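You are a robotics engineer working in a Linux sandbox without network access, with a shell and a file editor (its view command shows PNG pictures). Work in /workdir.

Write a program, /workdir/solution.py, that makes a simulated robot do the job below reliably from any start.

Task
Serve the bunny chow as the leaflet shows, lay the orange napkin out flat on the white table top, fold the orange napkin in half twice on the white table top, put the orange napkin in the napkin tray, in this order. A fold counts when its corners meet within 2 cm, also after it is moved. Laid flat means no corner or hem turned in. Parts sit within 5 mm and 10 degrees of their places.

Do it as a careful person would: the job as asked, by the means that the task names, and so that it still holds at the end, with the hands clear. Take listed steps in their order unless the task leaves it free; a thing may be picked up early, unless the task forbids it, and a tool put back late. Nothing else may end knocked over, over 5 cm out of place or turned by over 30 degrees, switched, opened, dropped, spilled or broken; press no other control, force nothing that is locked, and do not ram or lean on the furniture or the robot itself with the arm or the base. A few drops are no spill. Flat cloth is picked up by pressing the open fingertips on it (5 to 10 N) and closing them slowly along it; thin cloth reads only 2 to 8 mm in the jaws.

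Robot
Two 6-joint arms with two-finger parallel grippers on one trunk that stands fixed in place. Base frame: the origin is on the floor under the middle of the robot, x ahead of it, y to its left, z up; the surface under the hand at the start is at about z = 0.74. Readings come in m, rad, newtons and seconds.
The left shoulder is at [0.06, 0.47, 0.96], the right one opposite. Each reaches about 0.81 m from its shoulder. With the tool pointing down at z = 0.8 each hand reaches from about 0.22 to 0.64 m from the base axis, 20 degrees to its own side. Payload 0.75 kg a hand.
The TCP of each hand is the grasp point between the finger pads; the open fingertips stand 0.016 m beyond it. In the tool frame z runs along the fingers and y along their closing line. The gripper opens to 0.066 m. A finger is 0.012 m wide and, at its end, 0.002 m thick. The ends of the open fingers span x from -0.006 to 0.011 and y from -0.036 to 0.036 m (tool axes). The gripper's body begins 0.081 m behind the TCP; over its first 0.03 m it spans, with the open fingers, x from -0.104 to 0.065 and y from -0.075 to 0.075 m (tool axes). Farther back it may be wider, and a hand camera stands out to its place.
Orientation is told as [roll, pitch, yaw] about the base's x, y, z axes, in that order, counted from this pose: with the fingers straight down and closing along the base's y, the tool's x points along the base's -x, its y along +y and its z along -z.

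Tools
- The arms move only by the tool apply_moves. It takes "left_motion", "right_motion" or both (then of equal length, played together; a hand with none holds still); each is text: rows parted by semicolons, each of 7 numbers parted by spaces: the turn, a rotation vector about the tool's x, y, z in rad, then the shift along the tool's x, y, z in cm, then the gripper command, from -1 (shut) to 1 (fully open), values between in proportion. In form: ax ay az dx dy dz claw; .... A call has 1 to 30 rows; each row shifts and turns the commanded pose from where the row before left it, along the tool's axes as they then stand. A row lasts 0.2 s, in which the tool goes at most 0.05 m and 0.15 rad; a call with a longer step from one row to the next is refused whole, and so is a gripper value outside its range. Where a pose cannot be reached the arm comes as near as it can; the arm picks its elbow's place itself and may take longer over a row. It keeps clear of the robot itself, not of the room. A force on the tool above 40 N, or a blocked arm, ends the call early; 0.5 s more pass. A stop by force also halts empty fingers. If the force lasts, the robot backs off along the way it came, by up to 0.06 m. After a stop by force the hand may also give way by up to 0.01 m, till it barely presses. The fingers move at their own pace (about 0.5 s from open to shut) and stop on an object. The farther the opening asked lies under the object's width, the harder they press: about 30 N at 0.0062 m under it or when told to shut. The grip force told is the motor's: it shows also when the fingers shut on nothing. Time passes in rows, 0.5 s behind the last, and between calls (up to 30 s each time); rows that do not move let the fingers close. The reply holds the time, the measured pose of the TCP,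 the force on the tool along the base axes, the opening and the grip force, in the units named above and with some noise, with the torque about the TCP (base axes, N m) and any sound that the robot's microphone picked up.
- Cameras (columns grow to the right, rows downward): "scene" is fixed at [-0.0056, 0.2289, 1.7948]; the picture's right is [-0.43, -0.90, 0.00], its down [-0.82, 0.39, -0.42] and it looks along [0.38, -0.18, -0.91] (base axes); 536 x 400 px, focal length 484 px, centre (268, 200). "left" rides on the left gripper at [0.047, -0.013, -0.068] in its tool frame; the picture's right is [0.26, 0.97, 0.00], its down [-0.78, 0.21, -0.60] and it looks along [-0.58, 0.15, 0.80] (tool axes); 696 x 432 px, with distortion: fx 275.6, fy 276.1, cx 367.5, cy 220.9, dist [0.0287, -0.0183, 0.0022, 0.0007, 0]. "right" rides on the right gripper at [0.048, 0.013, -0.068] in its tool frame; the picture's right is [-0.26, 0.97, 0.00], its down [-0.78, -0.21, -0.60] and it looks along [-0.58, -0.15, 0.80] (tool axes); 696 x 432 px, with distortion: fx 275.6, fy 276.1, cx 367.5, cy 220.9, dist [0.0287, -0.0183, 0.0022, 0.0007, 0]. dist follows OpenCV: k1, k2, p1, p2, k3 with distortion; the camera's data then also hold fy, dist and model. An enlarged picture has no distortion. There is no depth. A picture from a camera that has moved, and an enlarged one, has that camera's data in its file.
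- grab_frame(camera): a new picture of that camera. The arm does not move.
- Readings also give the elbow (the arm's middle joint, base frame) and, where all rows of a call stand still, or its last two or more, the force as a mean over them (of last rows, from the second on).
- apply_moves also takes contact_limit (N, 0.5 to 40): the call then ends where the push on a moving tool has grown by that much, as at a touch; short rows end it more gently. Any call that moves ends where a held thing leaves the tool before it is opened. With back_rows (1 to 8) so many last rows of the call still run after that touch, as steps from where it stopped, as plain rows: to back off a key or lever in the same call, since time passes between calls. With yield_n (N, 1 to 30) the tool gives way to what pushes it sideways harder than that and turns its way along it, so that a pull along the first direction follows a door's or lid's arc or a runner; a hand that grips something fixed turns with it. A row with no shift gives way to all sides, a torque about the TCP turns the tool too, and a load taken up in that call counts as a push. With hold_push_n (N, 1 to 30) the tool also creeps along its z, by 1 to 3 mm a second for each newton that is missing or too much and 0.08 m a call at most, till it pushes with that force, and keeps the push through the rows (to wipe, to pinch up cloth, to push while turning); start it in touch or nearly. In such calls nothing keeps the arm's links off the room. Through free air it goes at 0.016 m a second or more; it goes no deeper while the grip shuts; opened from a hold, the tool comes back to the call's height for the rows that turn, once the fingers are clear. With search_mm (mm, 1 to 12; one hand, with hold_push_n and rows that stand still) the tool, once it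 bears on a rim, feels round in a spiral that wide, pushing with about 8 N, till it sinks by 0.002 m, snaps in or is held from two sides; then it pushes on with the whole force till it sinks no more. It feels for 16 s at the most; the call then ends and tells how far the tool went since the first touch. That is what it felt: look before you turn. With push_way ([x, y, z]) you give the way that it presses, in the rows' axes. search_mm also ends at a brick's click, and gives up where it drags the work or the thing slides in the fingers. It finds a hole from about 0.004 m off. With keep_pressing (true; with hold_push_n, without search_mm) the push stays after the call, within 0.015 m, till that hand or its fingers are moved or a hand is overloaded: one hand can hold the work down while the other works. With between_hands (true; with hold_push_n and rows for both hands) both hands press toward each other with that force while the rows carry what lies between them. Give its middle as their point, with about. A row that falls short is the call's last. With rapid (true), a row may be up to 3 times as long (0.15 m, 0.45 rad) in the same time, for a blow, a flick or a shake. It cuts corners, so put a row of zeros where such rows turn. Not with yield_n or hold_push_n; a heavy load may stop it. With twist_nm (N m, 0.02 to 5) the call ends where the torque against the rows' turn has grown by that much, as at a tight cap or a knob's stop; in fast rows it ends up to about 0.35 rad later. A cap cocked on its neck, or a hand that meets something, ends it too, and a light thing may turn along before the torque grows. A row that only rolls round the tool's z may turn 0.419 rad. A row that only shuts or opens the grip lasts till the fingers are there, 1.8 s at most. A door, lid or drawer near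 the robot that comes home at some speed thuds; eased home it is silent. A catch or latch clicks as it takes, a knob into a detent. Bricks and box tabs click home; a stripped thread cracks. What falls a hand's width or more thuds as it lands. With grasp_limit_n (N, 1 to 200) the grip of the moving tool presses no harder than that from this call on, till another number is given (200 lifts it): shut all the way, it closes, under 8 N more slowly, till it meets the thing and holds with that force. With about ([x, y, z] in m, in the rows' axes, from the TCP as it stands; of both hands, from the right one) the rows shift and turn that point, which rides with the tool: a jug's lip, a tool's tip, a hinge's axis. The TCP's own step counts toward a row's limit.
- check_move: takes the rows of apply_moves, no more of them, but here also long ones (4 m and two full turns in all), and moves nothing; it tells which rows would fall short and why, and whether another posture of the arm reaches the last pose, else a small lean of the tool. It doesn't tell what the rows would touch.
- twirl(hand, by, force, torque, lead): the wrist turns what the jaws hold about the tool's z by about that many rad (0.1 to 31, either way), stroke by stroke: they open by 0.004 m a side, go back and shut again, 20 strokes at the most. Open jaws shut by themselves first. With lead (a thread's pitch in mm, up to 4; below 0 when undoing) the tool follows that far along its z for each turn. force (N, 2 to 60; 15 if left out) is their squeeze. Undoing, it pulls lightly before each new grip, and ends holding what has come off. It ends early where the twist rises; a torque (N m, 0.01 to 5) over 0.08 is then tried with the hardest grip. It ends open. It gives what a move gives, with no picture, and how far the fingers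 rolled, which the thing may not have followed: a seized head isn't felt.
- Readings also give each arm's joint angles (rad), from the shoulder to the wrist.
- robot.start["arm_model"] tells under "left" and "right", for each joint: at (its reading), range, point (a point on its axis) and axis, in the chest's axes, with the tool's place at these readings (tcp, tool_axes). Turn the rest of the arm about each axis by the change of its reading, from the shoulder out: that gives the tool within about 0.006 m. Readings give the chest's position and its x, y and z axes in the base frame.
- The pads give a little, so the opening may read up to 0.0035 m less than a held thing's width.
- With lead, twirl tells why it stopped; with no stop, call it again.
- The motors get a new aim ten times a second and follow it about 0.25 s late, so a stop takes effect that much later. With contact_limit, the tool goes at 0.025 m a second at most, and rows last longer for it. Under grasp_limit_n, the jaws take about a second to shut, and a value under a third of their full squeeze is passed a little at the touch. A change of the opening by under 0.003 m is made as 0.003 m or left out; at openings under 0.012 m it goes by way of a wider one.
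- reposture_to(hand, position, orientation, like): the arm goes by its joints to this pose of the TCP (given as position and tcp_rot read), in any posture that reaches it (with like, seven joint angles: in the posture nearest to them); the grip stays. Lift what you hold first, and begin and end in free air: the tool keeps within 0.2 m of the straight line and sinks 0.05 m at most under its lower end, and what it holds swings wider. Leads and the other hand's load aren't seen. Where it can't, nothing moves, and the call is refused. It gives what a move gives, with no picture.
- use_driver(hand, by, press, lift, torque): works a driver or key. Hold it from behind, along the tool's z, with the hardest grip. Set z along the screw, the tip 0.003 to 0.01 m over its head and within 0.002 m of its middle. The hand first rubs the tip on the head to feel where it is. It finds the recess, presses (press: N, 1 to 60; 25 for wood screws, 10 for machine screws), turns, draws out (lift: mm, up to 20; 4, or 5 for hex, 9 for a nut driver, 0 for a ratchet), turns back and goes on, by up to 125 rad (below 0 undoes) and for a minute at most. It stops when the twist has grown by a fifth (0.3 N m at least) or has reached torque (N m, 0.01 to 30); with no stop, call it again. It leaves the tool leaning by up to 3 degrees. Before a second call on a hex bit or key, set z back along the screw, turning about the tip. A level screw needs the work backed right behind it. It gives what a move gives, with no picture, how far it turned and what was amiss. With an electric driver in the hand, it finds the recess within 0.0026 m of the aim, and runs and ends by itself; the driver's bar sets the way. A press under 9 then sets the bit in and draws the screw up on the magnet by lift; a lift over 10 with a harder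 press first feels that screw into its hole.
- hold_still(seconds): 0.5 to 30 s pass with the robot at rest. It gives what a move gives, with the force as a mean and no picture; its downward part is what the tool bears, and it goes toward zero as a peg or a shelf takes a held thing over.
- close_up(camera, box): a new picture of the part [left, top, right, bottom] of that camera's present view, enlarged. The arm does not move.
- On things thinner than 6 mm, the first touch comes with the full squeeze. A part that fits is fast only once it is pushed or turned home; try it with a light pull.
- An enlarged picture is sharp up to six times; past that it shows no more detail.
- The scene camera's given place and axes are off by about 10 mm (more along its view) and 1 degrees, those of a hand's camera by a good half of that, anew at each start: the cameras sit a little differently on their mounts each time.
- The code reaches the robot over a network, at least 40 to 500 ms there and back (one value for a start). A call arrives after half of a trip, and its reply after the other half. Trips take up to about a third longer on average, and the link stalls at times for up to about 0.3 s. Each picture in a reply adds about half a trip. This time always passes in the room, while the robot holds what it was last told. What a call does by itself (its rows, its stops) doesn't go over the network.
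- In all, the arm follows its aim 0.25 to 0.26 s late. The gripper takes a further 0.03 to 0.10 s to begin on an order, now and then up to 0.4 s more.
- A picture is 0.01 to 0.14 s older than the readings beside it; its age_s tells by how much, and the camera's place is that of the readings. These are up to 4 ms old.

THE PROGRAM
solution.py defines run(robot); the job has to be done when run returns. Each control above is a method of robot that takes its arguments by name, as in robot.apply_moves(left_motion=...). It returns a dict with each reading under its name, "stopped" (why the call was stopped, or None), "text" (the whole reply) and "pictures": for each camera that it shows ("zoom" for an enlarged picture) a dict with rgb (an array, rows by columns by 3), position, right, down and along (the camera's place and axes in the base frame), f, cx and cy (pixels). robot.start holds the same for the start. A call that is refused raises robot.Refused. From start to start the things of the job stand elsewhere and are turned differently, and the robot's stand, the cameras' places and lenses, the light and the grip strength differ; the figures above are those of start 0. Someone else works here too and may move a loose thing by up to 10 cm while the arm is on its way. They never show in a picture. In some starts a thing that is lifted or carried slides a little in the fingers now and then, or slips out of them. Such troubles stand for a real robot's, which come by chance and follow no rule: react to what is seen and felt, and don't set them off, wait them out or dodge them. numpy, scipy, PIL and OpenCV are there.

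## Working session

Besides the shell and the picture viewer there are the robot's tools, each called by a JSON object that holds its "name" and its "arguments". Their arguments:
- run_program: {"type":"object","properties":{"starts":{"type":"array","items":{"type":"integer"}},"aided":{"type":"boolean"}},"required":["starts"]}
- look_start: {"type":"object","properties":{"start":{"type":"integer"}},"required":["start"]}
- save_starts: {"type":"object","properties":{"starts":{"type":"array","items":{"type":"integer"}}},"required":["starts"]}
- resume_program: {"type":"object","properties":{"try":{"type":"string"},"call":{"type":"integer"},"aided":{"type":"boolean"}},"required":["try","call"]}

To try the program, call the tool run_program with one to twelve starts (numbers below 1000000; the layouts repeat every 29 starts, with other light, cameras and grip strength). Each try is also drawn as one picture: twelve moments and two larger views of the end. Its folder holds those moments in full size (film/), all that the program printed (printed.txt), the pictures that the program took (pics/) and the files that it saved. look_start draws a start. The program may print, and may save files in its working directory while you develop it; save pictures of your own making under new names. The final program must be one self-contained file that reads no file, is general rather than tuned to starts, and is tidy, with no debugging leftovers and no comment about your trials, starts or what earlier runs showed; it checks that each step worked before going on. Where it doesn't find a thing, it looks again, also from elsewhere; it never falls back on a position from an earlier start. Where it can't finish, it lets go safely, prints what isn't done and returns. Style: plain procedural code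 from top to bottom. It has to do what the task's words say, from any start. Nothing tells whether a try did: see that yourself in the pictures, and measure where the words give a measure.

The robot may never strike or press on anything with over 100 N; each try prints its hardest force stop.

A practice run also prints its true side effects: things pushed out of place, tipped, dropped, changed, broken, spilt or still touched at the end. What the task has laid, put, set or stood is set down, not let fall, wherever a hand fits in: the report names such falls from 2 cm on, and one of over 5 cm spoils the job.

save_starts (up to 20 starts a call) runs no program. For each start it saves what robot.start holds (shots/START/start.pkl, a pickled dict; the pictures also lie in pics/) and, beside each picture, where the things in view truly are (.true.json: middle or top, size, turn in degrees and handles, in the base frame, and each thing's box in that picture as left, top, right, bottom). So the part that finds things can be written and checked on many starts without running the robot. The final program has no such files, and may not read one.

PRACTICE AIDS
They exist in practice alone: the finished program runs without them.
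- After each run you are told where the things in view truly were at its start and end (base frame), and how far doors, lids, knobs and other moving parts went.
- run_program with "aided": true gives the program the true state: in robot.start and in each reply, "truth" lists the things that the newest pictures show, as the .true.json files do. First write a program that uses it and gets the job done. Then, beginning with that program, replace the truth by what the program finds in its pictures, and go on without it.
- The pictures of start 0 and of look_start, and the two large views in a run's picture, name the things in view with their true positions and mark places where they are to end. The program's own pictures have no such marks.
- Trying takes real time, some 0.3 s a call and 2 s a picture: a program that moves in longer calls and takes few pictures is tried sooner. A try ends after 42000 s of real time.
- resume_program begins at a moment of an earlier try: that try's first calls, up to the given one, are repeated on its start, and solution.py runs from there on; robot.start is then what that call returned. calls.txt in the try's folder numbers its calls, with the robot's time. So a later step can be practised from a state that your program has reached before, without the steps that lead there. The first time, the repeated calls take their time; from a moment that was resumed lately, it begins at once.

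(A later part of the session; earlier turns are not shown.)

```bash
cd /workdir && sed -n '36,62p' runs/182_start81/calls.txt | tr '\n' ';'; ls runs/182_start81/pics | grep png | sed -n '17,26p' | tr '\n' ' '; cat m.sh
```

```text
36 36.1 s grab_frame;37 36.4 s grab_frame;38 43.2 s apply_moves;39 43.4 s grab_frame;40 43.7 s grab_frame;41 45.6 s apply_moves;42 45.9 s grab_frame;43 46.2 s grab_frame;44 48.9 s apply_moves;45 49.1 s grab_frame;46 49.4 s grab_frame;47 49.7 s grab_frame;48 54.6 s apply_moves;49 54.8 s grab_frame;50 64.0 s apply_moves;51 70.7 s apply_moves;52 71.0 s grab_frame;53 71.3 s grab_frame;54 72.8 s apply_moves;55 73.9 s apply_moves;56 75.4 s apply_moves;57 76.5 s apply_moves;58 77.4 s apply_moves;59 78.3 s apply_moves;60 83.0 s apply_moves;61 83.9 s apply_moves;62 85.4 s apply_moves;023_left.png 026_right.png 027_right.png 028_left.png 029_left.png 031_right.png 032_right.png 033_left.png 034_left.png 037_right.png #!/bin/bash
# m.sh cols height [glob]: montage of the snaps of the newest run
cd /workdir; r=$(ls -d runs/* | tail -1); rm -f v/a.png; python3 - "$1" "$2" $r/${3:-x*}.png <<'P'
import sys,cv2,numpy as np
fs=sys.argv[3:];n=int(sys.argv[1]);H=int(sys.argv[2]);ims=[]
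for f in fs:
    i=cv2.imread(f);i=cv2.resize(i,(int(H*i.shape[1]/i.shape[0]),H),interpolation=cv2.INTER_AREA);cv2.putText(i,f.split('/')[-1][1:-4],(2,14),0,.5,(0,200,0),2);ims.append(i)
rows=[np.hstack(ims[k:k+n]) for k in range(0,len(ims),n)];W=max(r.shape[1] for r in rows)
cv2.imwrite('v/a.png',np.vstack([np.pad(r,((0,0),(0,W-r.shape[1]),(0,0))) for r in rows]))
P
```

```bash
cd /workdir; cat build.sh; wc -l src/*.py; ls; ls runs | tail -15
```

```text
#!/bin/bash
# build.sh [experiment files]: concatenates the sources into solution.py; with none, the final program
cd /workdir
if [ -n "$1" ]; then cat src/p*.py dev_hooks.py "$@" > solution.py; else cat src/p*.py | grep -v '#D$' > solution.py; fi
cat src/p*.py | grep -v '#D$' > lib.py; python3 -m py_compile solution.py lib.py
   294 src/p1_arms.py
   449 src/p2_sight.py
   165 src/p3_survey.py
   126 src/p4_room.py
   508 src/p5_serve.py
    73 src/p6_board.py
   369 src/p7_napkin.py
   320 src/p8_fold.py
   104 src/p9_run.py
  2408 total
D0.pkl
D15.pkl
D17.pkl
D8.pkl
__pycache__
bak1
build.sh
cal.py
cams4.pkl
costs.py
dev_hooks.py
dv.py
e1.py
e10.py
e11.py
e12.py
e13.py
e14.py
e15.py
e16.py
e17.py
e18.py
e19.py
e2.py
e20.py
e21.py
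e22.py
e23.py
e24.py
e25.py
e26.py
e27.py
e28.py
e29.py
e3.py
e30.py
e31.py
e32.py
e33.py
e34.py
e35.py
e36.py
e37.py
e38.py
e39.py
e4.py
e40.py
e41.py
e42.py
e43.py
e44.py
e45.py
e46.py
e47.py
e48.py
e49.py
e5.py
e50.py
e51.py
e52.py
e53.py
e54.py
e55.py
e56.py
e57.py
e58.py
e59.py
e6.py
e60.py
e61.py
e62.py
e63.py
e64.py
e65.py
e66.py
e67.py
e68.py
e69.py
e7.py
e70.py
e71.py
e8.py
e9.py
ex.py
ex_cloth.py
lay.py
lib.py
lv.py
m.sh
mg.py
mont.py
mt.py
off.py
pics
runs
shots
show.sh
sm.py
solution.py
src
src_bak_0100
src_bak_0300
src_bak_0310
src_bak_0600
src_bak_1100
src_bak_1850
src_bak_2140
src_bak_2230
src_bak_2320
src_old_1206
start0
stops.py
stripes.py
t1.py
t10.py
t11.py
t12.py
t13.py
t14.py
t15.py
t16.py
t17.py
t18.py
t19.py
t2.py
t20.py
t21.py
t22.py
t23.py
t24.py
t25.py
t26.py
t27.py
t28.py
t3.py
t30.py
t31.py
t32.py
t33.py
t34.py
t4.py
t40.py
t41.py
t42.py
t43.py
t44.py
t45.py
t46.py
t47.py
t48.py
t49.py
t4b.py
t5.py
t56.py
t57.py
t58.py
t59.py
t6.py
t60.py
t61.py
t62.py
t63.py
t64.py
t65.py
t66.py
t67.py
t68.py
t69.py
t7.py
t8.py
t9.py
undef.py
v
xl.py
179_start76
180_start76
181_start76
182_start77
182_start78
182_start79
182_start80
182_start81
182_start82
182_start83
182_start84
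182_start85
182_start86
182_start87
182_start88
```

```bash
cd /workdir; cat src/p1_arms.py
```

```text
"""Serve the bunny chow, spread the napkin, fold it twice and put it in its tray.

Lengths are in metres, angles in radians.  A pose of a hand is
[x, y, z, roll, pitch, yaw], with x, y, z the point between its fingertips.
"""
import cv2
import numpy as np
from scipy import ndimage
from scipy.optimize import least_squares
from scipy.spatial.transform import Rotation

HANDS = ("left", "right")
SIDE = {"left": 1.0, "right": -1.0}
TABLE = 0.74
OPENING = 0.066
TIP = np.array([0.0035, 0.0, 0.016])
DOWN = np.diag([-1.0, 1.0, -1.0])
FLANGE = np.array([[0.0, 0.0, 1.0], [0.0, 1.0, 0.0], [-1.0, 0.0, 0.0]])
UPPER_ARM, ELBOW_BEND, FOREARM, WRIST = np.hypot(0.3, 0.06), np.arctan2(0.06, 0.3), 0.3, 0.2
JOINT_LOW = np.array([-2.9, -1.7, 0.2, -2.0, 0.22, -2.9])
JOINT_HIGH = np.array([2.9, 1.15, 2.95, 2.0, 2.1, 2.9])
# A first guess of how far each joint trails its command when it runs backward and forward.
TRAIL = np.array([[-0.002, -0.015, -0.008, -0.002, -0.005, -0.002], [0.002, 0.0, 0.0, 0.002, 0.0, 0.002]])

JOB = {}     # the robot, its last reply and the steps that are done
ARM = {}     # for each hand: its calibration and what it was last told
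PLACE = {}   # for each thing: [x, y, yaw], as last seen
LEVEL = {}   # for each thing that is not on the table top itself: the height of its underside


# ---------------------------------------------------------------- geometry

def turn(axis, angle):
    """Rotation matrices about the x (0), y (1) or z (2) axis."""
    angle = np.asarray(angle, float)
    i, j = (axis + 1) % 3, (axis + 2) % 3
    m = np.zeros(angle.shape + (3, 3))
    m[..., axis, axis] = 1.0
    m[..., i, i] = m[..., j, j] = np.cos(angle)
    m[..., j, i] = np.sin(angle)
    m[..., i, j] = -np.sin(angle)
    return m


def spin(vector):
    return Rotation.from_rotvec(vector).as_matrix()


def spin_of(matrix):
    return Rotation.from_matrix(matrix).as_rotvec()


def wrap(angle, period=2 * np.pi):
    return (angle + period / 2) % period - period / 2


def length(v):
    return np.linalg.norm(v, axis=-1)


def unit(v):
    return v / np.maximum(length(v), 1e-9)[..., None]


def heading(v):
    return np.arctan2(v[..., 1], v[..., 0])


def way(angle):
    return np.stack([np.cos(angle), np.sin(angle)], -1)


def at_height(xy, z):
    xy = np.asarray(xy, float)[..., :2]
    return np.concatenate([xy, np.broadcast_to(z, xy.shape[:-1])[..., None]], -1)


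def attitude(pose):
    """The tool's axes (as columns) at these poses."""
    return turn(2, pose[..., 5]) @ turn(1, pose[..., 4]) @ turn(0, pose[..., 3]) @ DOWN


def make_pose(hand, point, axes):
    """The pose with this point and these axes, its yaw on the turn the wrist can take."""
    pose = np.r_[point, Rotation.from_matrix(axes @ DOWN).as_euler("xyz")]
    outward = bearing(hand, point)
    pose[5] = outward + wrap(pose[5] - outward)
    return pose


def raised(pose, by):
    return pose + np.array([0, 0, by, 0, 0, 0])


def other(hand):
    return "right" if hand == "left" else "left"


# ---------------------------------------------------------------- arms

def bearing(hand, point):
    return heading(np.asarray(point)[..., :2] - ARM[hand]["shoulder"][:2])


def forward(hand, q):
    """TCP and tool axes for these joint angles."""
    waist = turn(2, q[..., 0])
    upper = waist @ turn(1, q[..., 1] + ELBOW_BEND)
    fore = waist @ turn(1, q[..., 1] + q[..., 2] - np.pi / 2)
    axes = fore @ turn(0, q[..., 3]) @ turn(1, q[..., 4]) @ turn(0, q[..., 5]) @ FLANGE
    tcp = UPPER_ARM * upper[..., 2] + FOREARM * fore[..., 0] + WRIST * axes[..., 2]
    return ARM[hand]["shoulder"] + tcp, axes


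def inverse(hand, tcp, axes, longest=UPPER_ARM + FOREARM - 1e-4):
    """Joint angles, elbow up; a pose beyond reach gives the arm stretched towards it."""
    w = tcp - WRIST * axes[..., 2] - ARM[hand]["shoulder"]
    span = np.minimum(length(w), longest)
    rise = np.arctan2(length(w[..., :2]), w[..., 2])
    upper = rise - np.arccos((UPPER_ARM ** 2 + span ** 2 - FOREARM ** 2) / (2 * UPPER_ARM * span))
    fore = np.arctan2(UPPER_ARM * np.cos(upper) - span * np.cos(rise),
                      span * np.sin(rise) - UPPER_ARM * np.sin(upper))
    m = np.swapaxes(turn(2, heading(w)) @ turn(1, fore), -1, -2) @ axes @ FLANGE.T
    return np.stack([heading(w), upper - ELBOW_BEND, fore - upper + ELBOW_BEND + np.pi / 2,
                     np.arctan2(m[..., 1, 0], -m[..., 2, 0]), np.arccos(np.clip(m[..., 0, 0], -1, 1)),
                     np.arctan2(m[..., 0, 1], m[..., 0, 2])], -1)


def joints_for(hand, pose):
    """The joint readings at which the fingertips truly are at this pose."""
    fault, axes = ARM[hand]["fault"], attitude(pose)
    return inverse(hand, pose[..., :3] - axes @ TIP - fault[6:9], axes, 0.602) - fault[:6]


def true_tool(hand, q, fault):
    """True TCP and axes at these readings.  A fault holds the six joint offsets,
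    the shift of the arm's foot, and the shift and turn of the hand's camera."""
    tcp, axes = forward(hand, q + fault[:6])
    return tcp + fault[6:9], axes


def reachable(hand, pose):
    q = joints_for(hand, pose)
    bend = q[..., 2] + ARM[hand]["fault"][2]
    return ((q > JOINT_LOW) & (q < JOINT_HIGH)).all(-1) & (bend > 0.46)


def read_tool(hand, reply):
    angles = np.r_[0.0, 0.0, 0.0, reply[hand + "_tcp_rot"]]
    return np.array(reply[hand + "_position"], float), attitude(angles)


def read_joints(hand):
    return inverse(hand, *read_tool(hand, JOB["reply"]))


def where(hand):
    """The pose at which the fingertips are now."""
    tcp, axes = true_tool(hand, read_joints(hand), ARM[hand]["fault"])
    return make_pose(hand, tcp + axes @ TIP, axes)


def gap(hand):
    return JOB["reply"][hand + "_finger_gap"]


def begin(robot):
    for state in (JOB, ARM, PLACE, LEVEL):
        state.clear()
    JOB.update(robot=robot, reply=robot.start, done=[])
    for hand in HANDS:
        tcp, axes = read_tool(hand, robot.start)
        picture = robot.start["pictures"][hand]
        shoulder = np.add(robot.start["chest position"], robot.start["arm_model"][hand]["point"][1])
        ARM[hand] = dict(shoulder=shoulder, fault=np.zeros(15), lead=np.zeros(6), trail=TRAIL.copy(), aim=(tcp, axes),
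                         opening=gap(hand), white=None, drifted=True,
                         mount=(axes.T @ (picture["position"] - tcp), axes.T @ camera_axes(picture)))
        ARM[hand]["goal"] = where(hand)


def learn_trail(hand, commands, before):
    """Note how far the joints that ran in this move trail their commands."""
    q = read_joints(hand)
    last_step = commands[-1] - commands[max(len(commands) - 4, 0)]
    for trail, sign in zip(ARM[hand]["trail"], (-1, 1)):
        ran = (sign * (q - before) > 0.008) & (sign * last_step > 0.003)
        trail += 0.35 * np.clip(commands[-1] - q - trail, -0.015, 0.015) * ran


def step_towards(aim, tcp, axes):
    """The next aim of a tool, no farther from the last than a row may go."""
    shift, twist = tcp - aim[0], spin_of(aim[1].T @ axes)
    share = 1 / max(1.0, length(shift) / 0.049, length(twist) / 0.148)
    return aim[0] + share * shift, aim[1] @ spin(share * twist)


def play(paths, **options):
    """Run rows of [pose, opening] for one or both hands.  True if nothing stopped them."""
    count = max(len(path) for path in paths.values())
    for first in range(0, count, 30):
        motions, commands = {}, {}
        for hand, path in paths.items():
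            arm = ARM[hand]
            part = np.asarray(path)[np.minimum(np.arange(first, min(first + 30, count)), len(path) - 1)]
            commands[hand] = np.vstack([inverse(hand, *arm["aim"]), joints_for(hand, part[:, :6]) + arm["lead"]])
            aims = [arm["aim"]]
            for tcp, axes in zip(*forward(hand, commands[hand][1:])):
                aims.append(step_towards(aims[-1], tcp, axes))
            rows = [np.r_[spin_of(a.T @ b), a.T @ (q - p) * 100, np.clip(2 * opening / OPENING - 1, -1, 1)]
                    for (p, a), (q, b), opening in zip(aims, aims[1:], part[:, 6])]
            motions[hand + "_motion"] = ";".join(" ".join("%.5f" % v for v in row) for row in rows)
            arm.update(aim=aims[-1], goal=part[-1, :6], opening=part[-1, 6])
        before = {hand: read_joints(hand) for hand in paths}
        reply = JOB["reply"] = JOB["robot"].apply_moves(**motions, **options)
        for hand in paths:
            if reply["stopped"] or "hold_push_n" in options or any(key.startswith(hand + " hand") for key in reply):
                ARM[hand].update(aim=read_tool(hand, reply), goal=where(hand), lead=np.zeros(6), drifted=True)
            else:
                learn_trail(hand, commands[hand], before[hand])
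        if reply["stopped"]:
            return False
    return True


def line(start, end, count, opening):
    """Rows from one pose to another that set off and arrive gently."""
    s = np.arange(1, count + 1) / count
    s = 0.5 * s + 0.25 * (1 - np.cos(np.pi * s))
    return np.c_[start + s[:, None] * (end - start), np.full(count, opening)]


def glide(routes, pace=0.03, opening=None, fine=False, **options):
    """Take the hands together through their lists of poses, by pace per row.
    A fine move keeps the lead that was learnt against the joints' friction."""
    routes = {hand: np.vstack([ARM[hand]["goal"], route]) for hand, route in routes.items()}
    paths = {hand: [] for hand in routes}
    for leg in range(max(len(route) for route in routes.values()) - 1):
        ends = {hand: route[np.minimum([leg, leg + 1], len(route) - 1)] for hand, route in routes.items()}
        count = max(max(length(b[:3] - a[:3]) / pace, length(b[3:] - a[3:]) / min(0.1, 5 * pace))
                    for a, b in ends.values())
        for hand, (a, b) in ends.items():
            width = ARM[hand]["opening"] if opening is None else opening
            paths[hand].extend(line(a, b, int(count) + 1, width))
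    if not fine:
        for hand in routes:
            ARM[hand]["lead"] = np.zeros(6)
    return play(paths, **options)


def creep(poses, pace=0.008):
    """A short, exact move: the command runs ahead of each joint by as much as that joint will trail it."""
    for hand, pose in poses.items():
        arm, q = ARM[hand], read_joints(hand)
        to_go, lag = joints_for(hand, pose) - q, inverse(hand, *arm["aim"]) - q
        back, forth = 0.7 * arm["trail"] + 0.3 * arm["trail"].mean(0)
        lead = np.where(to_go > 0.0015, np.maximum(lag, forth), np.where(to_go < -0.0015, np.minimum(lag, back), lag))
        arm["lead"] = np.clip(lead, -0.06, 0.06)
    return glide(poses, pace, fine=True)


def trim(hands, within, tries=3):
    """Correct these hands sideways, at the height they have got to."""
    for _ in range(tries):
        misses = {hand: where(hand) - ARM[hand]["goal"] for hand in hands}
        astray = {hand: raised(ARM[hand]["goal"], miss[2]) for hand, miss in misses.items()
                  if length(miss[:2]) > within or length(wrap(miss[3:])) > 0.02}
        if not astray:
            return
        creep(astray)


def renew_aim(hand):
    """After a touch the commanded pose is known only roughly: set it anew, in free air."""
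    arm = ARM[hand]
    if arm["drifted"]:
        tcp, axes = arm["aim"]
        try:
            JOB["reply"] = JOB["robot"].reposture_to(
                hand=hand, position=tcp.tolist(), like=JOB["reply"][hand + "_joint angles"],
                orientation=Rotation.from_matrix(axes @ DOWN).as_euler("xyz").tolist())
            arm["drifted"] = False
        except JOB["robot"].Refused:
            pass


def set_opening(hands, opening, rows=1, **options):
    """Move the fingers to this opening in so many rows, with the hands still."""
    steps = np.arange(1, rows + 1) / rows
    return play({hand: [np.r_[ARM[hand]["goal"], gap(hand) + s * (opening - gap(hand))] for s in steps]
                 for hand in hands}, **options)


def rest_pose(hand):
    return np.array([0.3, 0.46 * SIDE[hand], 1.0, 0.0, 0.0, 0.0])
```

```bash
cd /workdir; cat src/p5_serve.py
```

```text
# ---------------------------------------------------------------- finding things

def largest_piece(mask, points):
    """The outline of the largest piece that this mask marks on a grid of points; None if it is too small for the napkin."""
    mask = cv2.morphologyEx(mask.astype(np.uint8), cv2.MORPH_OPEN, np.ones((3, 3), np.uint8))
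    loop = max(cv2.findContours(mask, cv2.RETR_EXTERNAL, cv2.CHAIN_APPROX_NONE)[0], key=cv2.contourArea, default=None)
    if loop is None or cv2.contourArea(loop) * length(points[1, 0] - points[0, 0]) ** 2 < 0.007:
        return None
    return points[loop[:, 0, 1], loop[:, 0, 0], :2]


def find_cloth(views, low, high, step=0.003):
    """The outline of the napkin on the table in this area, or None."""
    points = at_height(grid(low, high, step), TABLE + 0.002)
    mask = np.nan_to_num(from_above(views, [likeness(view, "cloth") for view in views], points)) > 0.5
    for name in PLACE:
        if name in PATCH:
            mask &= distance_to(name, points)[0] > 0
    return largest_piece(mask, points)


def find_table_edge(views):
    """Where the table top begins, on the robot's side."""
    points = at_height(grid((0.1, -0.4), (0.45, 0.4), 0.003), TABLE)
    share = np.nan_to_num(from_above(views, [likeness(view, "table") for view in views], points)).mean(1)
    return points[np.argmax(share > 0.6 * share.max()), 0, 0]


def find_things(views):
    """Find the leaflet, the table's edge, the loose parts and the napkin in pictures of the whole table."""
    if "leaflet" not in PLACE:
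        place, score = find_leaflet(views)
        if score > 0.25:
            PLACE["leaflet"] = place
    JOB["edge"] = find_table_edge(views)
    loose = [name for name in SEATS if name not in JOB["done"]]
    for name in loose:
        PLACE.pop(name, None)
        LEVEL.pop(name, None)
    for name in loose:
        place, score = spot(views, name, (0.15, -0.75), (0.75, 0.4), avoid=[thing for thing in PLACE if thing in PATCH])
        if score > 0.25:
            PLACE[name] = place
    JOB["cloth"] = find_cloth(views, (0.15, -0.4), (0.8, 0.7))
    if JOB["cloth"] is not None:
        PLACE["heap"] = np.r_[JOB["cloth"].mean(0), 0.0]


def look_for(name):
    """Search for a part that is not where it was: first around there, then all over the table."""
    if name in PLACE:
        view = look_at(nearer_hand(PLACE[name]), PLACE[name], 0.3)
        measure(view, "board", 0.0)
        for level in (0.0, BOARD_TOP):
            LEVEL[name] = level
            if measure(view, name, 0.14, tilt=0.1) and (distance_to("board", at_height(PLACE[name], 0.0))[0] < 0) == (level > 0):
                return True
    for shift in (0.03, -0.04):
        for hand in HANDS:
            travel(hand, overview_poses(hand, shift * SIDE[hand])[0])
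        find_things(overview(HANDS, shift))
        if name in PLACE and measure(look_at(nearer_hand(PLACE[name]), PLACE[name], 0.22), name, 0.04):
            return True
    return False


# ---------------------------------------------------------------- planning the grasps

GRIP = {"loaf": 9, "plug": 6, "chutney": 20, "carrot": 20, "raita": 20, "spoon": 20}
BREAD = ("loaf", "plug")
HOVER = 0.05


def seat_of(name):
    """Where a part belongs, as [x, y, yaw]; the plug goes by the loaf that it closes."""
    if name == "plug":
        return PLACE["loaf"]
    return np.r_[laid(SEATS[name][:2], PLACE["board"]), PLACE["board"][2]]


def grasps_of(name):
    """Ways to hold a part, as rows of the hand's pose in the part's frame and the width held."""
    pitches, across = np.arange(-0.8, 0.81, 0.1), [-np.pi / 2, np.pi / 2]
    if name == "loaf":
        grasps = combinations([0], [0], [0.04], [-0.36, -0.25, -0.15, -0.07, 0, 0.07, 0.15, 0.25, 0.36], pitches, across, [0.058])
        grasps[:, 0] = -0.01 * grasps[:, 3] * np.sin(grasps[:, 5])
        return grasps
    if name == "plug":
        return np.vstack([combinations([0], [0], [0.0155], [-0.12, 0, 0.12], pitches, yaws, [width])
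                          for yaws, width in ((across, 0.04), ([0, np.pi], 0.056))])
    if name == "spoon":
        return np.vstack([combinations([-0.04, -0.028, -0.015, 0.0], [0], [0.0028 + 0.01 * roll ** 2], [roll], pitches, [0, np.pi], [0.011])
                          for roll in (-0.4, -0.3, -0.15, 0, 0.15, 0.3, 0.4)])
    return combinations([0], [0], [0.017], [0], pitches, np.arange(24) * np.pi / 12, [0.0415])


def wide_enough(width):
    return np.minimum(OPENING, width + np.where(width < 0.02, 0.013, 0.02))


def holding_poses(hand, grasps, places, level):
    xy = places[..., :2] + grasps[..., :1] * way(places[..., 2])
    angles = grasps[..., 3:6] + places[..., 2:] * [0, 0, 1]
    return unwound(hand, np.concatenate([at_height(xy, TABLE + level + grasps[..., 2]), angles], -1))


def awkwardness(hand, poses, openings, skip):
    """The cost of working at these poses: 100 or more where they are out of reach or touch something."""
    cost = np.maximum(strain(hand, poses), strain(hand, backed(poses, HOVER)) / 2) + strain(hand, raised(poses, HOVER)) // 100 * 2
    cost[cost >= 50] = 200.0
    for opening in np.unique(openings):
        these = (cost < 50) & (openings == opening)
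        room = np.minimum(*(clearance(p[these], hand_points(opening), skip) for p in (poses, backed(poses, 0.025))))
        cost[these] += np.clip(1 - room / 0.014, 0, 9) ** 2 * 6 + 100 * (room < 0)
    return cost


def seat_choices(name):
    """Rows of the turns about the vertical, and about the spoon's handle, that a part may have over its seat."""
    turns = np.arange(0, 2 * np.pi, PERIOD.get(name, np.pi / 12))
    return combinations(turns, np.arange(-0.4, 0.41, 0.1) if name == "spoon" else [0.0])


def seat_costs(hand, name, grasps):
    """For each of these grasps and each seat choice, the cost of putting the part in its seat."""
    costs = []
    for yaw, roll in seat_choices(name):
        poses = holding_poses(hand, grasps, seat_of(name) + [0, 0, yaw], SEATS[name][2] + 0.004 * (name == "spoon"))
        poses[:, 3] += roll * np.cos(grasps[:, 5])
        costs.append(awkwardness(hand, poses, grasps[:, 6] + 0.007, (name, "board") + ("loaf",) * (name == "plug")) + 5 * abs(roll))
    return np.transpose(costs + 100 * is_askew(grasps))


def is_askew(grasps):
    """True for grasps that tip the loaf: they only serve to fetch it from afar."""
    return (grasps[:, 6] > 0.057) & (np.abs(grasps[:, 3]) > 0.1)


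def lean_costs(hand, grasps):
    return (6 + 60 * is_askew(grasps)) * np.abs(grasps[:, 3]) + 2 * np.abs(grasps[:, 4]) + (hand == "left") + (grasps[:, 6] == 0.056)


def pick_choices(hand, name):
    """The best grasps for a part where it lies, and their costs."""
    grasps, level = grasps_of(name), LEVEL.get(name, 0.0)
    under = ["board"] * (level > 0) + ["loaf"] * (level > 0.03)
    poses = holding_poses(hand, grasps, PLACE[name], level)
    cost = awkwardness(hand, poses, wide_enough(grasps[:, 6]), [name] + under) + lean_costs(hand, grasps)
    best = np.argsort(cost)[:60]
    return grasps[best], cost[best]


def plan_part(name):
    """The cost, hand and grasp of the best way to take a part straight to its seat."""
    plans = []
    for hand in HANDS:
        grasps, cost = pick_choices(hand, name)
        cost = cost + seat_costs(hand, name, grasps).min(1)
        plans.append((cost.min(), hand, grasps[cost.argmin()], None))
    return min(plans, key=lambda plan: plan[0])


def plan_relay(name):
    """The cost, hand, grasp and free place for a part that must be put down and taken anew on its way."""
    steps = np.arange(-0.175, 0.18, 0.025)
    places = PLACE[name] + combinations(steps, steps, np.arange(12) * np.pi / 6)
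    points = at_height(places[:, None, :2] + np.linspace(-1, 1, 3)[:, None] * SIZE[name][0] * way(places[:, None, 2]), TABLE)
    room = [distance_to(thing, points)[0] for thing in PLACE if thing in SIZE and thing != name] + [points[..., 0] - JOB["edge"]]
    if JOB["cloth"] is not None:
        room.append(length(points[..., None, :2] - JOB["cloth"][::4]).min(-1))
    room = np.min(room, axis=(0, 2)) - SIZE[name][1]
    places, onward = places[room > 0.015], []
    for hand in HANDS:
        grasps = grasps_of(name)[grasps_of(name)[:, 5] < np.pi + 0.1]
        cost = seat_costs(hand, name, grasps).min(1) + lean_costs(hand, grasps)
        onward += [cost[i] + 2 * strain(hand, holding_poses(hand, grasps[i], places, 0.0)) for i in np.argsort(cost)[:40]]
    onward = np.min(onward, 0) + 60 * np.maximum(0.05 - room[room > 0.015], 0)
    plans = [(200.0, None, None, None)]
    for hand in HANDS:
        for grasp, cost in list(zip(*pick_choices(hand, name)))[:8]:
            few = np.argsort(onward + strain(hand, holding_poses(hand, grasp, places, 0.0)))[:30]
            poses = holding_poses(hand, grasp, places[few], 0.0)
            cost = cost + onward[few] + awkwardness(hand, poses, np.full(len(few), grasp[6] + 0.01), [name])
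            plans.append((cost.min(), hand, grasp, places[few[cost.argmin()]]))
    return min(plans, key=lambda plan: plan[0])


def plan_step(name):
    """The best next move of a part.  Only where there is no other may the hand come close over the soft heap of cloth."""
    for level in (0.0, -0.035):
        LEVEL["heap"] = level
        cost, hand, grasp, place = plan_part(name)
        if cost > 12:
            cost, hand, grasp, place = min(plan_relay(name), (cost + 2, hand, grasp, place), key=lambda plan: plan[0])
        if cost < 100:
            break
    return cost, hand, grasp, place


# ---------------------------------------------------------------- serving

def draw_out_board():
    """If a seat lies too near the robot's deck, grip the board between two hollows and draw it out a little."""
    start = PLACE["board"]
    for pull in (0.0, 0.015, 0.03, 0.042):
        PLACE["board"] = start + [pull, 0, 0]
        upright = {name: grasps_of(name)[np.abs(grasps_of(name)[:, 3:5]).sum(1) < 0.01] for name in ("loaf", "chutney", "spoon")}
        if all(min(seat_costs(hand, name, grasps[:12]).min() for hand in HANDS) < 1.2 for name, grasps in upright.items()):
            break
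    PLACE["board"] = start
    if not pull:
        return
    hand = "right"
    measure(look_at(hand, start, 0.3), "board", 0.14)
    pairs = np.array([(seat_of(a)[:2], seat_of(b)[:2]) for a in DISHES for b in DISHES if a != b])
    poses = unwound(hand, np.c_[at_height(pairs.mean(1), TABLE + 0.0105), np.zeros((6, 2)), heading(pairs[:, 0] - pairs[:, 1]) + np.pi / 2])
    pose = poses[(awkwardness(hand, poses, np.full(6, 0.056), ["board"]) - poses[:, 0]).argmin()]
    travel(hand, raised(pose, 0.04), 0.056)
    lower({hand: pose}, [0.02, 0.008, 0.0])
    set_opening([hand], 0.0, grasp_limit_n=25)
    set_opening([hand], 0.0)
    print('   board grip', gap(hand), pull)  #D
    creep({hand: pose + [pull, 0, 0, 0, 0, 0]}, pace=0.005)
    let_go(hand, 0.04)
    measure(look_at(hand, start + [pull, 0, 0], 0.3), "board", 0.06)
    print('   board', PLACE['board'] - start)  #D


def let_go(hand, width):
    """Open the fingers and draw back; where they catch in a hollow, ease them out of it first."""
    opening, start = min(OPENING, width + 0.008), where(hand)
    for rise in (0.005, 0.01, 0.015):
        set_opening([hand], opening, 2)
        if gap(hand) < opening - 0.003:
            set_opening([hand], opening, 2)
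        if gap(hand) > opening - 0.003:
            break
        print('   CAUGHT', gap(hand))  #D
        set_opening([hand], 0.0)
        creep({hand: raised(start, rise)})
    else:
        set_opening([hand], opening, 2)
    clear = backed(where(hand), 0.02)
    creep({hand: clear})
    glide({hand: backed(clear, HOVER)}, pace=0.012, fine=True)
    renew_aim(hand)


def pick_up(name, hand, grasp):
    """Take a part with this grasp.  Gives its origin and axes in the tool's frame, or None."""
    level, above = LEVEL.get(name, 0.0), SIZE[name][3] - grasp[2]
    planned = holding_poses(hand, grasp, PLACE[name], level)
    park(other(hand))
    travel(hand, backed(planned, HOVER + above), OPENING)
    fit = measure(look(hand), name, 0.03, tilt=0.1 if level and name != "plug" else 0.008)
    if not fit:
        look_for(name)
        return None
    pose = holding_poses(hand, grasp, PLACE[name], level)
    if length(pose[:2] - planned[:2]) > 0.015 or abs(pose[5] - planned[5]) > 0.25:
        return None
    if level:
        pose[:2] += fit["axes"][:2, 2] * (grasp[2] + above / 2)
        pose[2] = max(pose[2], TABLE + BOARD_TOP + 0.001)
    glide({hand: backed(pose, above + 0.024)}, pace=0.012, opening=wide_enough(grasp[6]))
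    for back in (above + 0.012, above / 4 + 0.003, 0.0):
        creep({hand: backed(pose, back)})
    trim([hand], 0.002, 2)
    set_opening([hand], 0.0, grasp_limit_n=GRIP[name])
    set_opening([hand], 0.0)
    print('   grip', name, hand, grasp.round(2), gap(hand), JOB['reply'][hand + '_grasp_force'], ((where(hand) - pose) * 1e3).round(1)[:3])  #D
    if not grasp[6] * (0.7 if name in BREAD else 1.0) - 0.004 < gap(hand) < grasp[6] + 0.005:
        let_go(hand, grasp[6])
        return None
    now = where(hand)
    origin, axes = attitude(now).T @ (body_of(name)[1] - now[:3]), attitude(now).T @ fit["axes"]
    origin[1] = -grasp[2] * axes[1, 2]
    LEVEL.pop(name, None)
    glide({hand: raised(pose, 0.035)}, pace=0.012)
    return None if has_lost(hand, name, grasp) else (origin, axes)


def pose_for(hand, hold, place, level, roll=0.0):
    """The hand's pose at which what it holds is at this place."""
    axes, pivot = turn(2, place[2]) @ turn(0, roll), np.array([0, 0, 0.006])
    tool = axes @ hold[1].T
    return make_pose(hand, at_height(place, TABLE + level) + pivot - axes @ pivot - tool @ hold[0], tool)


def see_held(view, name, hold, width):
    """Fit the part between the fingers, which squash the bread.  Gives its origin and axes in the tool's frame."""
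    tip, tool = view["tool"]
    closing = np.abs(hold[1][1])
    squash = 1 - closing ** 2 * (1 - view["gap"] / width) * (name in BREAD)
    fits = [fit_shape(view, lambda eye: edges_of(name, eye / squash) * np.r_[squash, squash, 1, 1, 1],
                      tip + tool @ (hold[0] + shift), tool @ hold[1], np.r_[0.004 - 0.003 * closing, 0.015 + 0.05 * closing],
                      reaches=(16, 10, 6, 4, 3))
            for shift in ([0, 0, 0], [0, 0, 0.007], [0.005, 0, 0], [-0.005, 0, 0])]
    fit = max(fits, key=lambda fit: fit["met"] * (1.15 if fit is fits[0] else 1))
    print('   held', name, fit['met'], round(fit['share'], 2), ((tool.T @ (fit["origin"] - tip) - hold[0]) * 1e3).round(1), np.degrees(spin_of(tool.T @ fit['axes'] @ hold[1].T)).round(1))  #D
    return (tool.T @ (fit["origin"] - tip), tool.T @ fit["axes"]) if fit["share"] > 0.45 and fit["met"] > 20 else hold


def held_body(view, name, hold):
    tip, tool = view["tool"]
    return [(name, tip + tool @ hold[0], tool @ hold[1])]


def load_of(name, hold):
    """What travel() has to know of a held part."""
    points = np.vstack([at_height(loop[::4], z) for rings in BODIES[name] for loop, z in rings])
    return dict(load=hold[0] + points @ hold[1].T, skip=[name], pace=0.025)


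def has_lost(hand, name, grasp):
    """True if the part has left the fingers; it is then thought to lie under them."""
    if gap(hand) > grasp[6] / 2:
        return False
    print('   LOST', name, where(hand))  #D
    PLACE[name] = np.r_[where(hand)[:2], PLACE[name][2]]
    glide({hand: raised(where(hand), 0.03)})
    renew_aim(hand)
    look_for(name)
    return True


def wiggle(hand):
    """Circle the fingertips from the wrist, so that a part that rests on the rim of its seat slips in."""
    pose, steps = ARM[hand]["goal"], np.arange(1, 19)
    arm = attitude(pose)[:, 2] * (WRIST + TIP[2])
    swings = [spin(at_height(size * way(angle), 0.0)) for size, angle in zip(np.interp(steps, [0, 9, 16, 18], [0.012, 0.028, 0.028, 0]), steps * 0.85)]
    play({hand: [np.r_[make_pose(hand, pose[:3] + swing @ arm - arm, swing @ attitude(pose)), 0.0] for swing in swings]})


def see_board_past(hand, name, hold):
    """Measure the board, looking past the part in the hand."""
    for aside in (0.12, -0.12, 0.0):
        view = look_at(hand, PLACE["board"][:2] + [0, aside], 0.28, **load_of(name, hold))
        held = held_body(view, name, hold)
        fit = measure(view, "board", 0.0, held) or measure(view, "board", 0.14, held)
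        if fit:
            return fit
    return None


def aim_at_seat(name, hand, grasp, hold):
    """Carry the held part over its seat and aim it by sight.  Gives the pose in which it
    will sit, its turn there and how it lies in the hand, or None if it is lost on the way."""
    seen = None
    for _ in range(3):
        yaw, roll = seat_choices(name)[seat_costs(hand, name, grasp[None])[0].argmin()]
        planned = pose_for(hand, hold, seat_of(name) + [0, 0, yaw], SEATS[name][2], roll)
        travel(hand, raised(planned, 0.035 if name == "plug" else 0.05), **load_of(name, hold))
        if has_lost(hand, name, grasp):
            return None
        view = look(hand)
        hold = see_held(view, name, hold, grasp[6])
        seen = measure(view, "board", 0.0, held_body(view, name, hold)) or seen
        if name == "plug":
            seen = measure(view, "loaf", 0.0, held_body(view, name, hold)) or seen
        pose = pose_for(hand, hold, seat_of(name) + [0, 0, yaw], SEATS[name][2], roll)
        print('   aim', ((pose - planned) * 1e3).round(1), seen and (seen['met'], round(float(seen['share']), 2))); aim_truth(view, name, hold)  #D
        if not seen:
            seen = see_board_past(hand, name, hold)
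        elif length(pose[:2] - planned[:2]) < 0.015:
            break
    # The fingertips stay above the rim of the seat.
    pose[2] = max(pose[2], TABLE + (SEATS["loaf"][2] + SIZE["loaf"][3] + 0.005 if name == "plug" else BOARD_TOP))
    return pose, yaw, hold


def went_in(name, hand, grasp, hold, pose):
    """Ease the held part into its seat.  False if it is felt or seen to catch on the rim."""
    for height in (0.006, 0.0015):
        creep({hand: raised(pose, height)})
    if name != "plug":
        press([hand], 3.0, 0.007)
        print('   pressed', ((where(hand) - pose) * 1e3).round(1)[:3], round(push_felt(hand), 1), end='')  #D
        wiggle(hand)
    print('   end', ((where(hand) - pose) * 1e3).round(1)[:3], round(push_felt(hand), 1))  #D
    high = where(hand)[2] - pose[2]
    if name == "spoon":
        return creep({hand: raised(where(hand), 0.002)})
    if name in DISHES:
        return high < 0.0035
    if name == "loaf":
        creep({hand: raised(pose, high + 0.001)})
    origin, axes = see_held(look(hand), name, hold, grasp[6])
    seat_truth(name)  #D
    return high < 0.006 and length(spin_of(axes @ hold[1].T)[:2]) < 0.07


def put_in_seat(name, hand, grasp, hold):
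    """Set the held part down in its seat, aiming anew where it catches.  False if it is lost on the way."""
    for tries_left in (2, 1, 0):
        aim = aim_at_seat(name, hand, grasp, hold)
        if aim is None:
            return False
        pose, yaw, hold = aim
        lower({hand: pose}, [0.028, 0.02, 0.012])
        trim([hand], 0.0007)
        if has_lost(hand, name, grasp):
            return False
        if went_in(name, hand, grasp, hold, pose) or not tries_left:
            break
        glide({hand: raised(pose, 0.03)}, pace=0.012)
    LEVEL[name], PLACE[name] = SEATS[name][2], seat_of(name) + [0, 0, yaw]
    let_go(hand, grasp[6] + 0.012 * (name == "plug"))
    return True


def put_aside(name, hand, grasp, hold, place):
    pose = pose_for(hand, hold, place, 0.0)
    travel(hand, raised(pose, 0.03), **load_of(name, hold))
    if not has_lost(hand, name, grasp):
        lower({hand: pose}, [0.012, 0.002])
        press([hand], 2.0, 0.01)
        PLACE[name] = place
        let_go(hand, grasp[6])


def misfit(hand, name):
    """Look at a part on the board.  Under 1 if it sits well in its seat."""
    set_opening([hand], OPENING)
    for distance in (0.0, 0.2, 0.27):
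        view = look_at(hand, seat_of(name), distance) if distance else look(hand)
        base = measure(view, "board", distance / 5)
        if name == "plug":
            base = measure(view, "loaf", 0.0)
            PLACE[name][:2] = PLACE["loaf"][:2]
        fit = measure(view, name, 0.0, tilt=0.008 if name == "plug" else 0.15)
        if base and fit:
            turned = wrap(PLACE[name][2] - seat_of(name)[2], PERIOD.get(name, 1e-9))
            high = (fit["origin"][2] - base["origin"][2] - SEATS[name][2]) * (name != "plug")
            print('   seen', (own_frame(seat_of(name), PLACE[name]) * 1e3).round(1), 'yaw %.1f high %.1f tilt %.1f share %.2f' % (np.degrees(turned), high * 1e3, np.degrees(np.arccos(fit['axes'][2, 2])), fit['share']), distance)  #D
            aside, lean = length(PLACE[name][:2] - seat_of(name)[:2]), length(fit["axes"][:2, 2])
            if name == "spoon":
                return max(aside / 0.007, abs(turned) / 0.12, high / 0.005, lean / 0.13)
            return max(aside / 0.0035, abs(turned) / 0.1, high / 0.0028, lean / 0.055)
    look_for(name)
    return 9.0


def nudge_spoon():
    """Press the shut fingertips into the bowl of the spoon that lies askew in its seat, and draw it to the middle of its hollow."""
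    angles, plans = combinations([-0.3, -0.15, 0.0, 0.15, 0.3], np.arange(-0.6, 0.61, 0.15), np.arange(12) * np.pi / 6), []
    for hand in HANDS:
        poses = unwound(hand, np.c_[np.tile(at_height(laid(BOWL_MIDDLE, seat_of("spoon")), TABLE + 0.011), (len(angles), 1)), angles])
        cost = awkwardness(hand, poses, np.full(len(poses), 0.01), ["board", "spoon"]) + 3 * np.abs(angles[:, :2]).sum(1)
        plans.append((cost.min(), hand, poses[cost.argmin()]))
    cost, hand, pose = min(plans, key=lambda plan: plan[0])
    park(other(hand))
    travel(hand, backed(pose, 0.07), OPENING)
    error = misfit(hand, "spoon")
    print('   nudge', hand, round(cost, 1), pose.round(2), round(error, 2))  #D
    if cost > 100 or not 0.45 < error < 3:
        return error
    start, end = (np.r_[laid(BOWL_MIDDLE, place), pose[2:]] for place in (PLACE["spoon"], seat_of("spoon")))
    glide({hand: raised(start, 0.045)}, pace=0.008, opening=0.0)
    lower({hand: start}, [0.025, 0.012, 0.003])
    for target in (start, end):
        creep({hand: raised(target, 0.001)}, pace=0.004)
        press([hand], 3.0)
        st('   nudged', [hand])  #D
    creep({hand: raised(end, 0.02)})
    glide({hand: backed(end, 0.07)}, pace=0.012, fine=True)
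    renew_aim(hand)
    return misfit(hand, "spoon")


def sits(hand, name, tolerance):
    """True if the part that was put down at its seat is seen to sit there; the spoon is helped in."""
    LEVEL[name] = SEATS[name][2]
    error = misfit(hand, name)
    seat_truth(name)  #D
    for _ in range(3):
        if name == "spoon" and 0.65 < error < 3:
            error = nudge_spoon()
            seat_truth(name)  #D
    return error < tolerance


def serve(name):
    """Bring one part to its seat.  True once it is seen to sit there."""
    puts, moved = 0, [name]
    for _ in range(12):
        if name not in PLACE and not look_for(name):
            return False
        part, (cost, hand, grasp, place) = name, plan_step(name)
        neighbours = [thing for thing in SEATS if thing in PLACE and thing not in moved + JOB["done"]]
        if cost > 100 and neighbours:
            part = min(neighbours, key=lambda thing: length(PLACE[thing][:2] - PLACE[name][:2]))
            moved.append(part)
            cost, hand, grasp, place = plan_relay(part)
        if cost > 100:
            return False
        hold = pick_up(part, hand, grasp)
        if hold and place is not None:
            put_aside(part, hand, grasp, hold, place)
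        elif hold:
            put_in_seat(name, hand, grasp, hold)
        if name in on_board() and length(PLACE[name][:2] - seat_of(name)[:2]) < 0.02:
            puts += 1
            if sits(hand, name, 1.0 if puts < 3 else 1.8):
                return True
    return False
```

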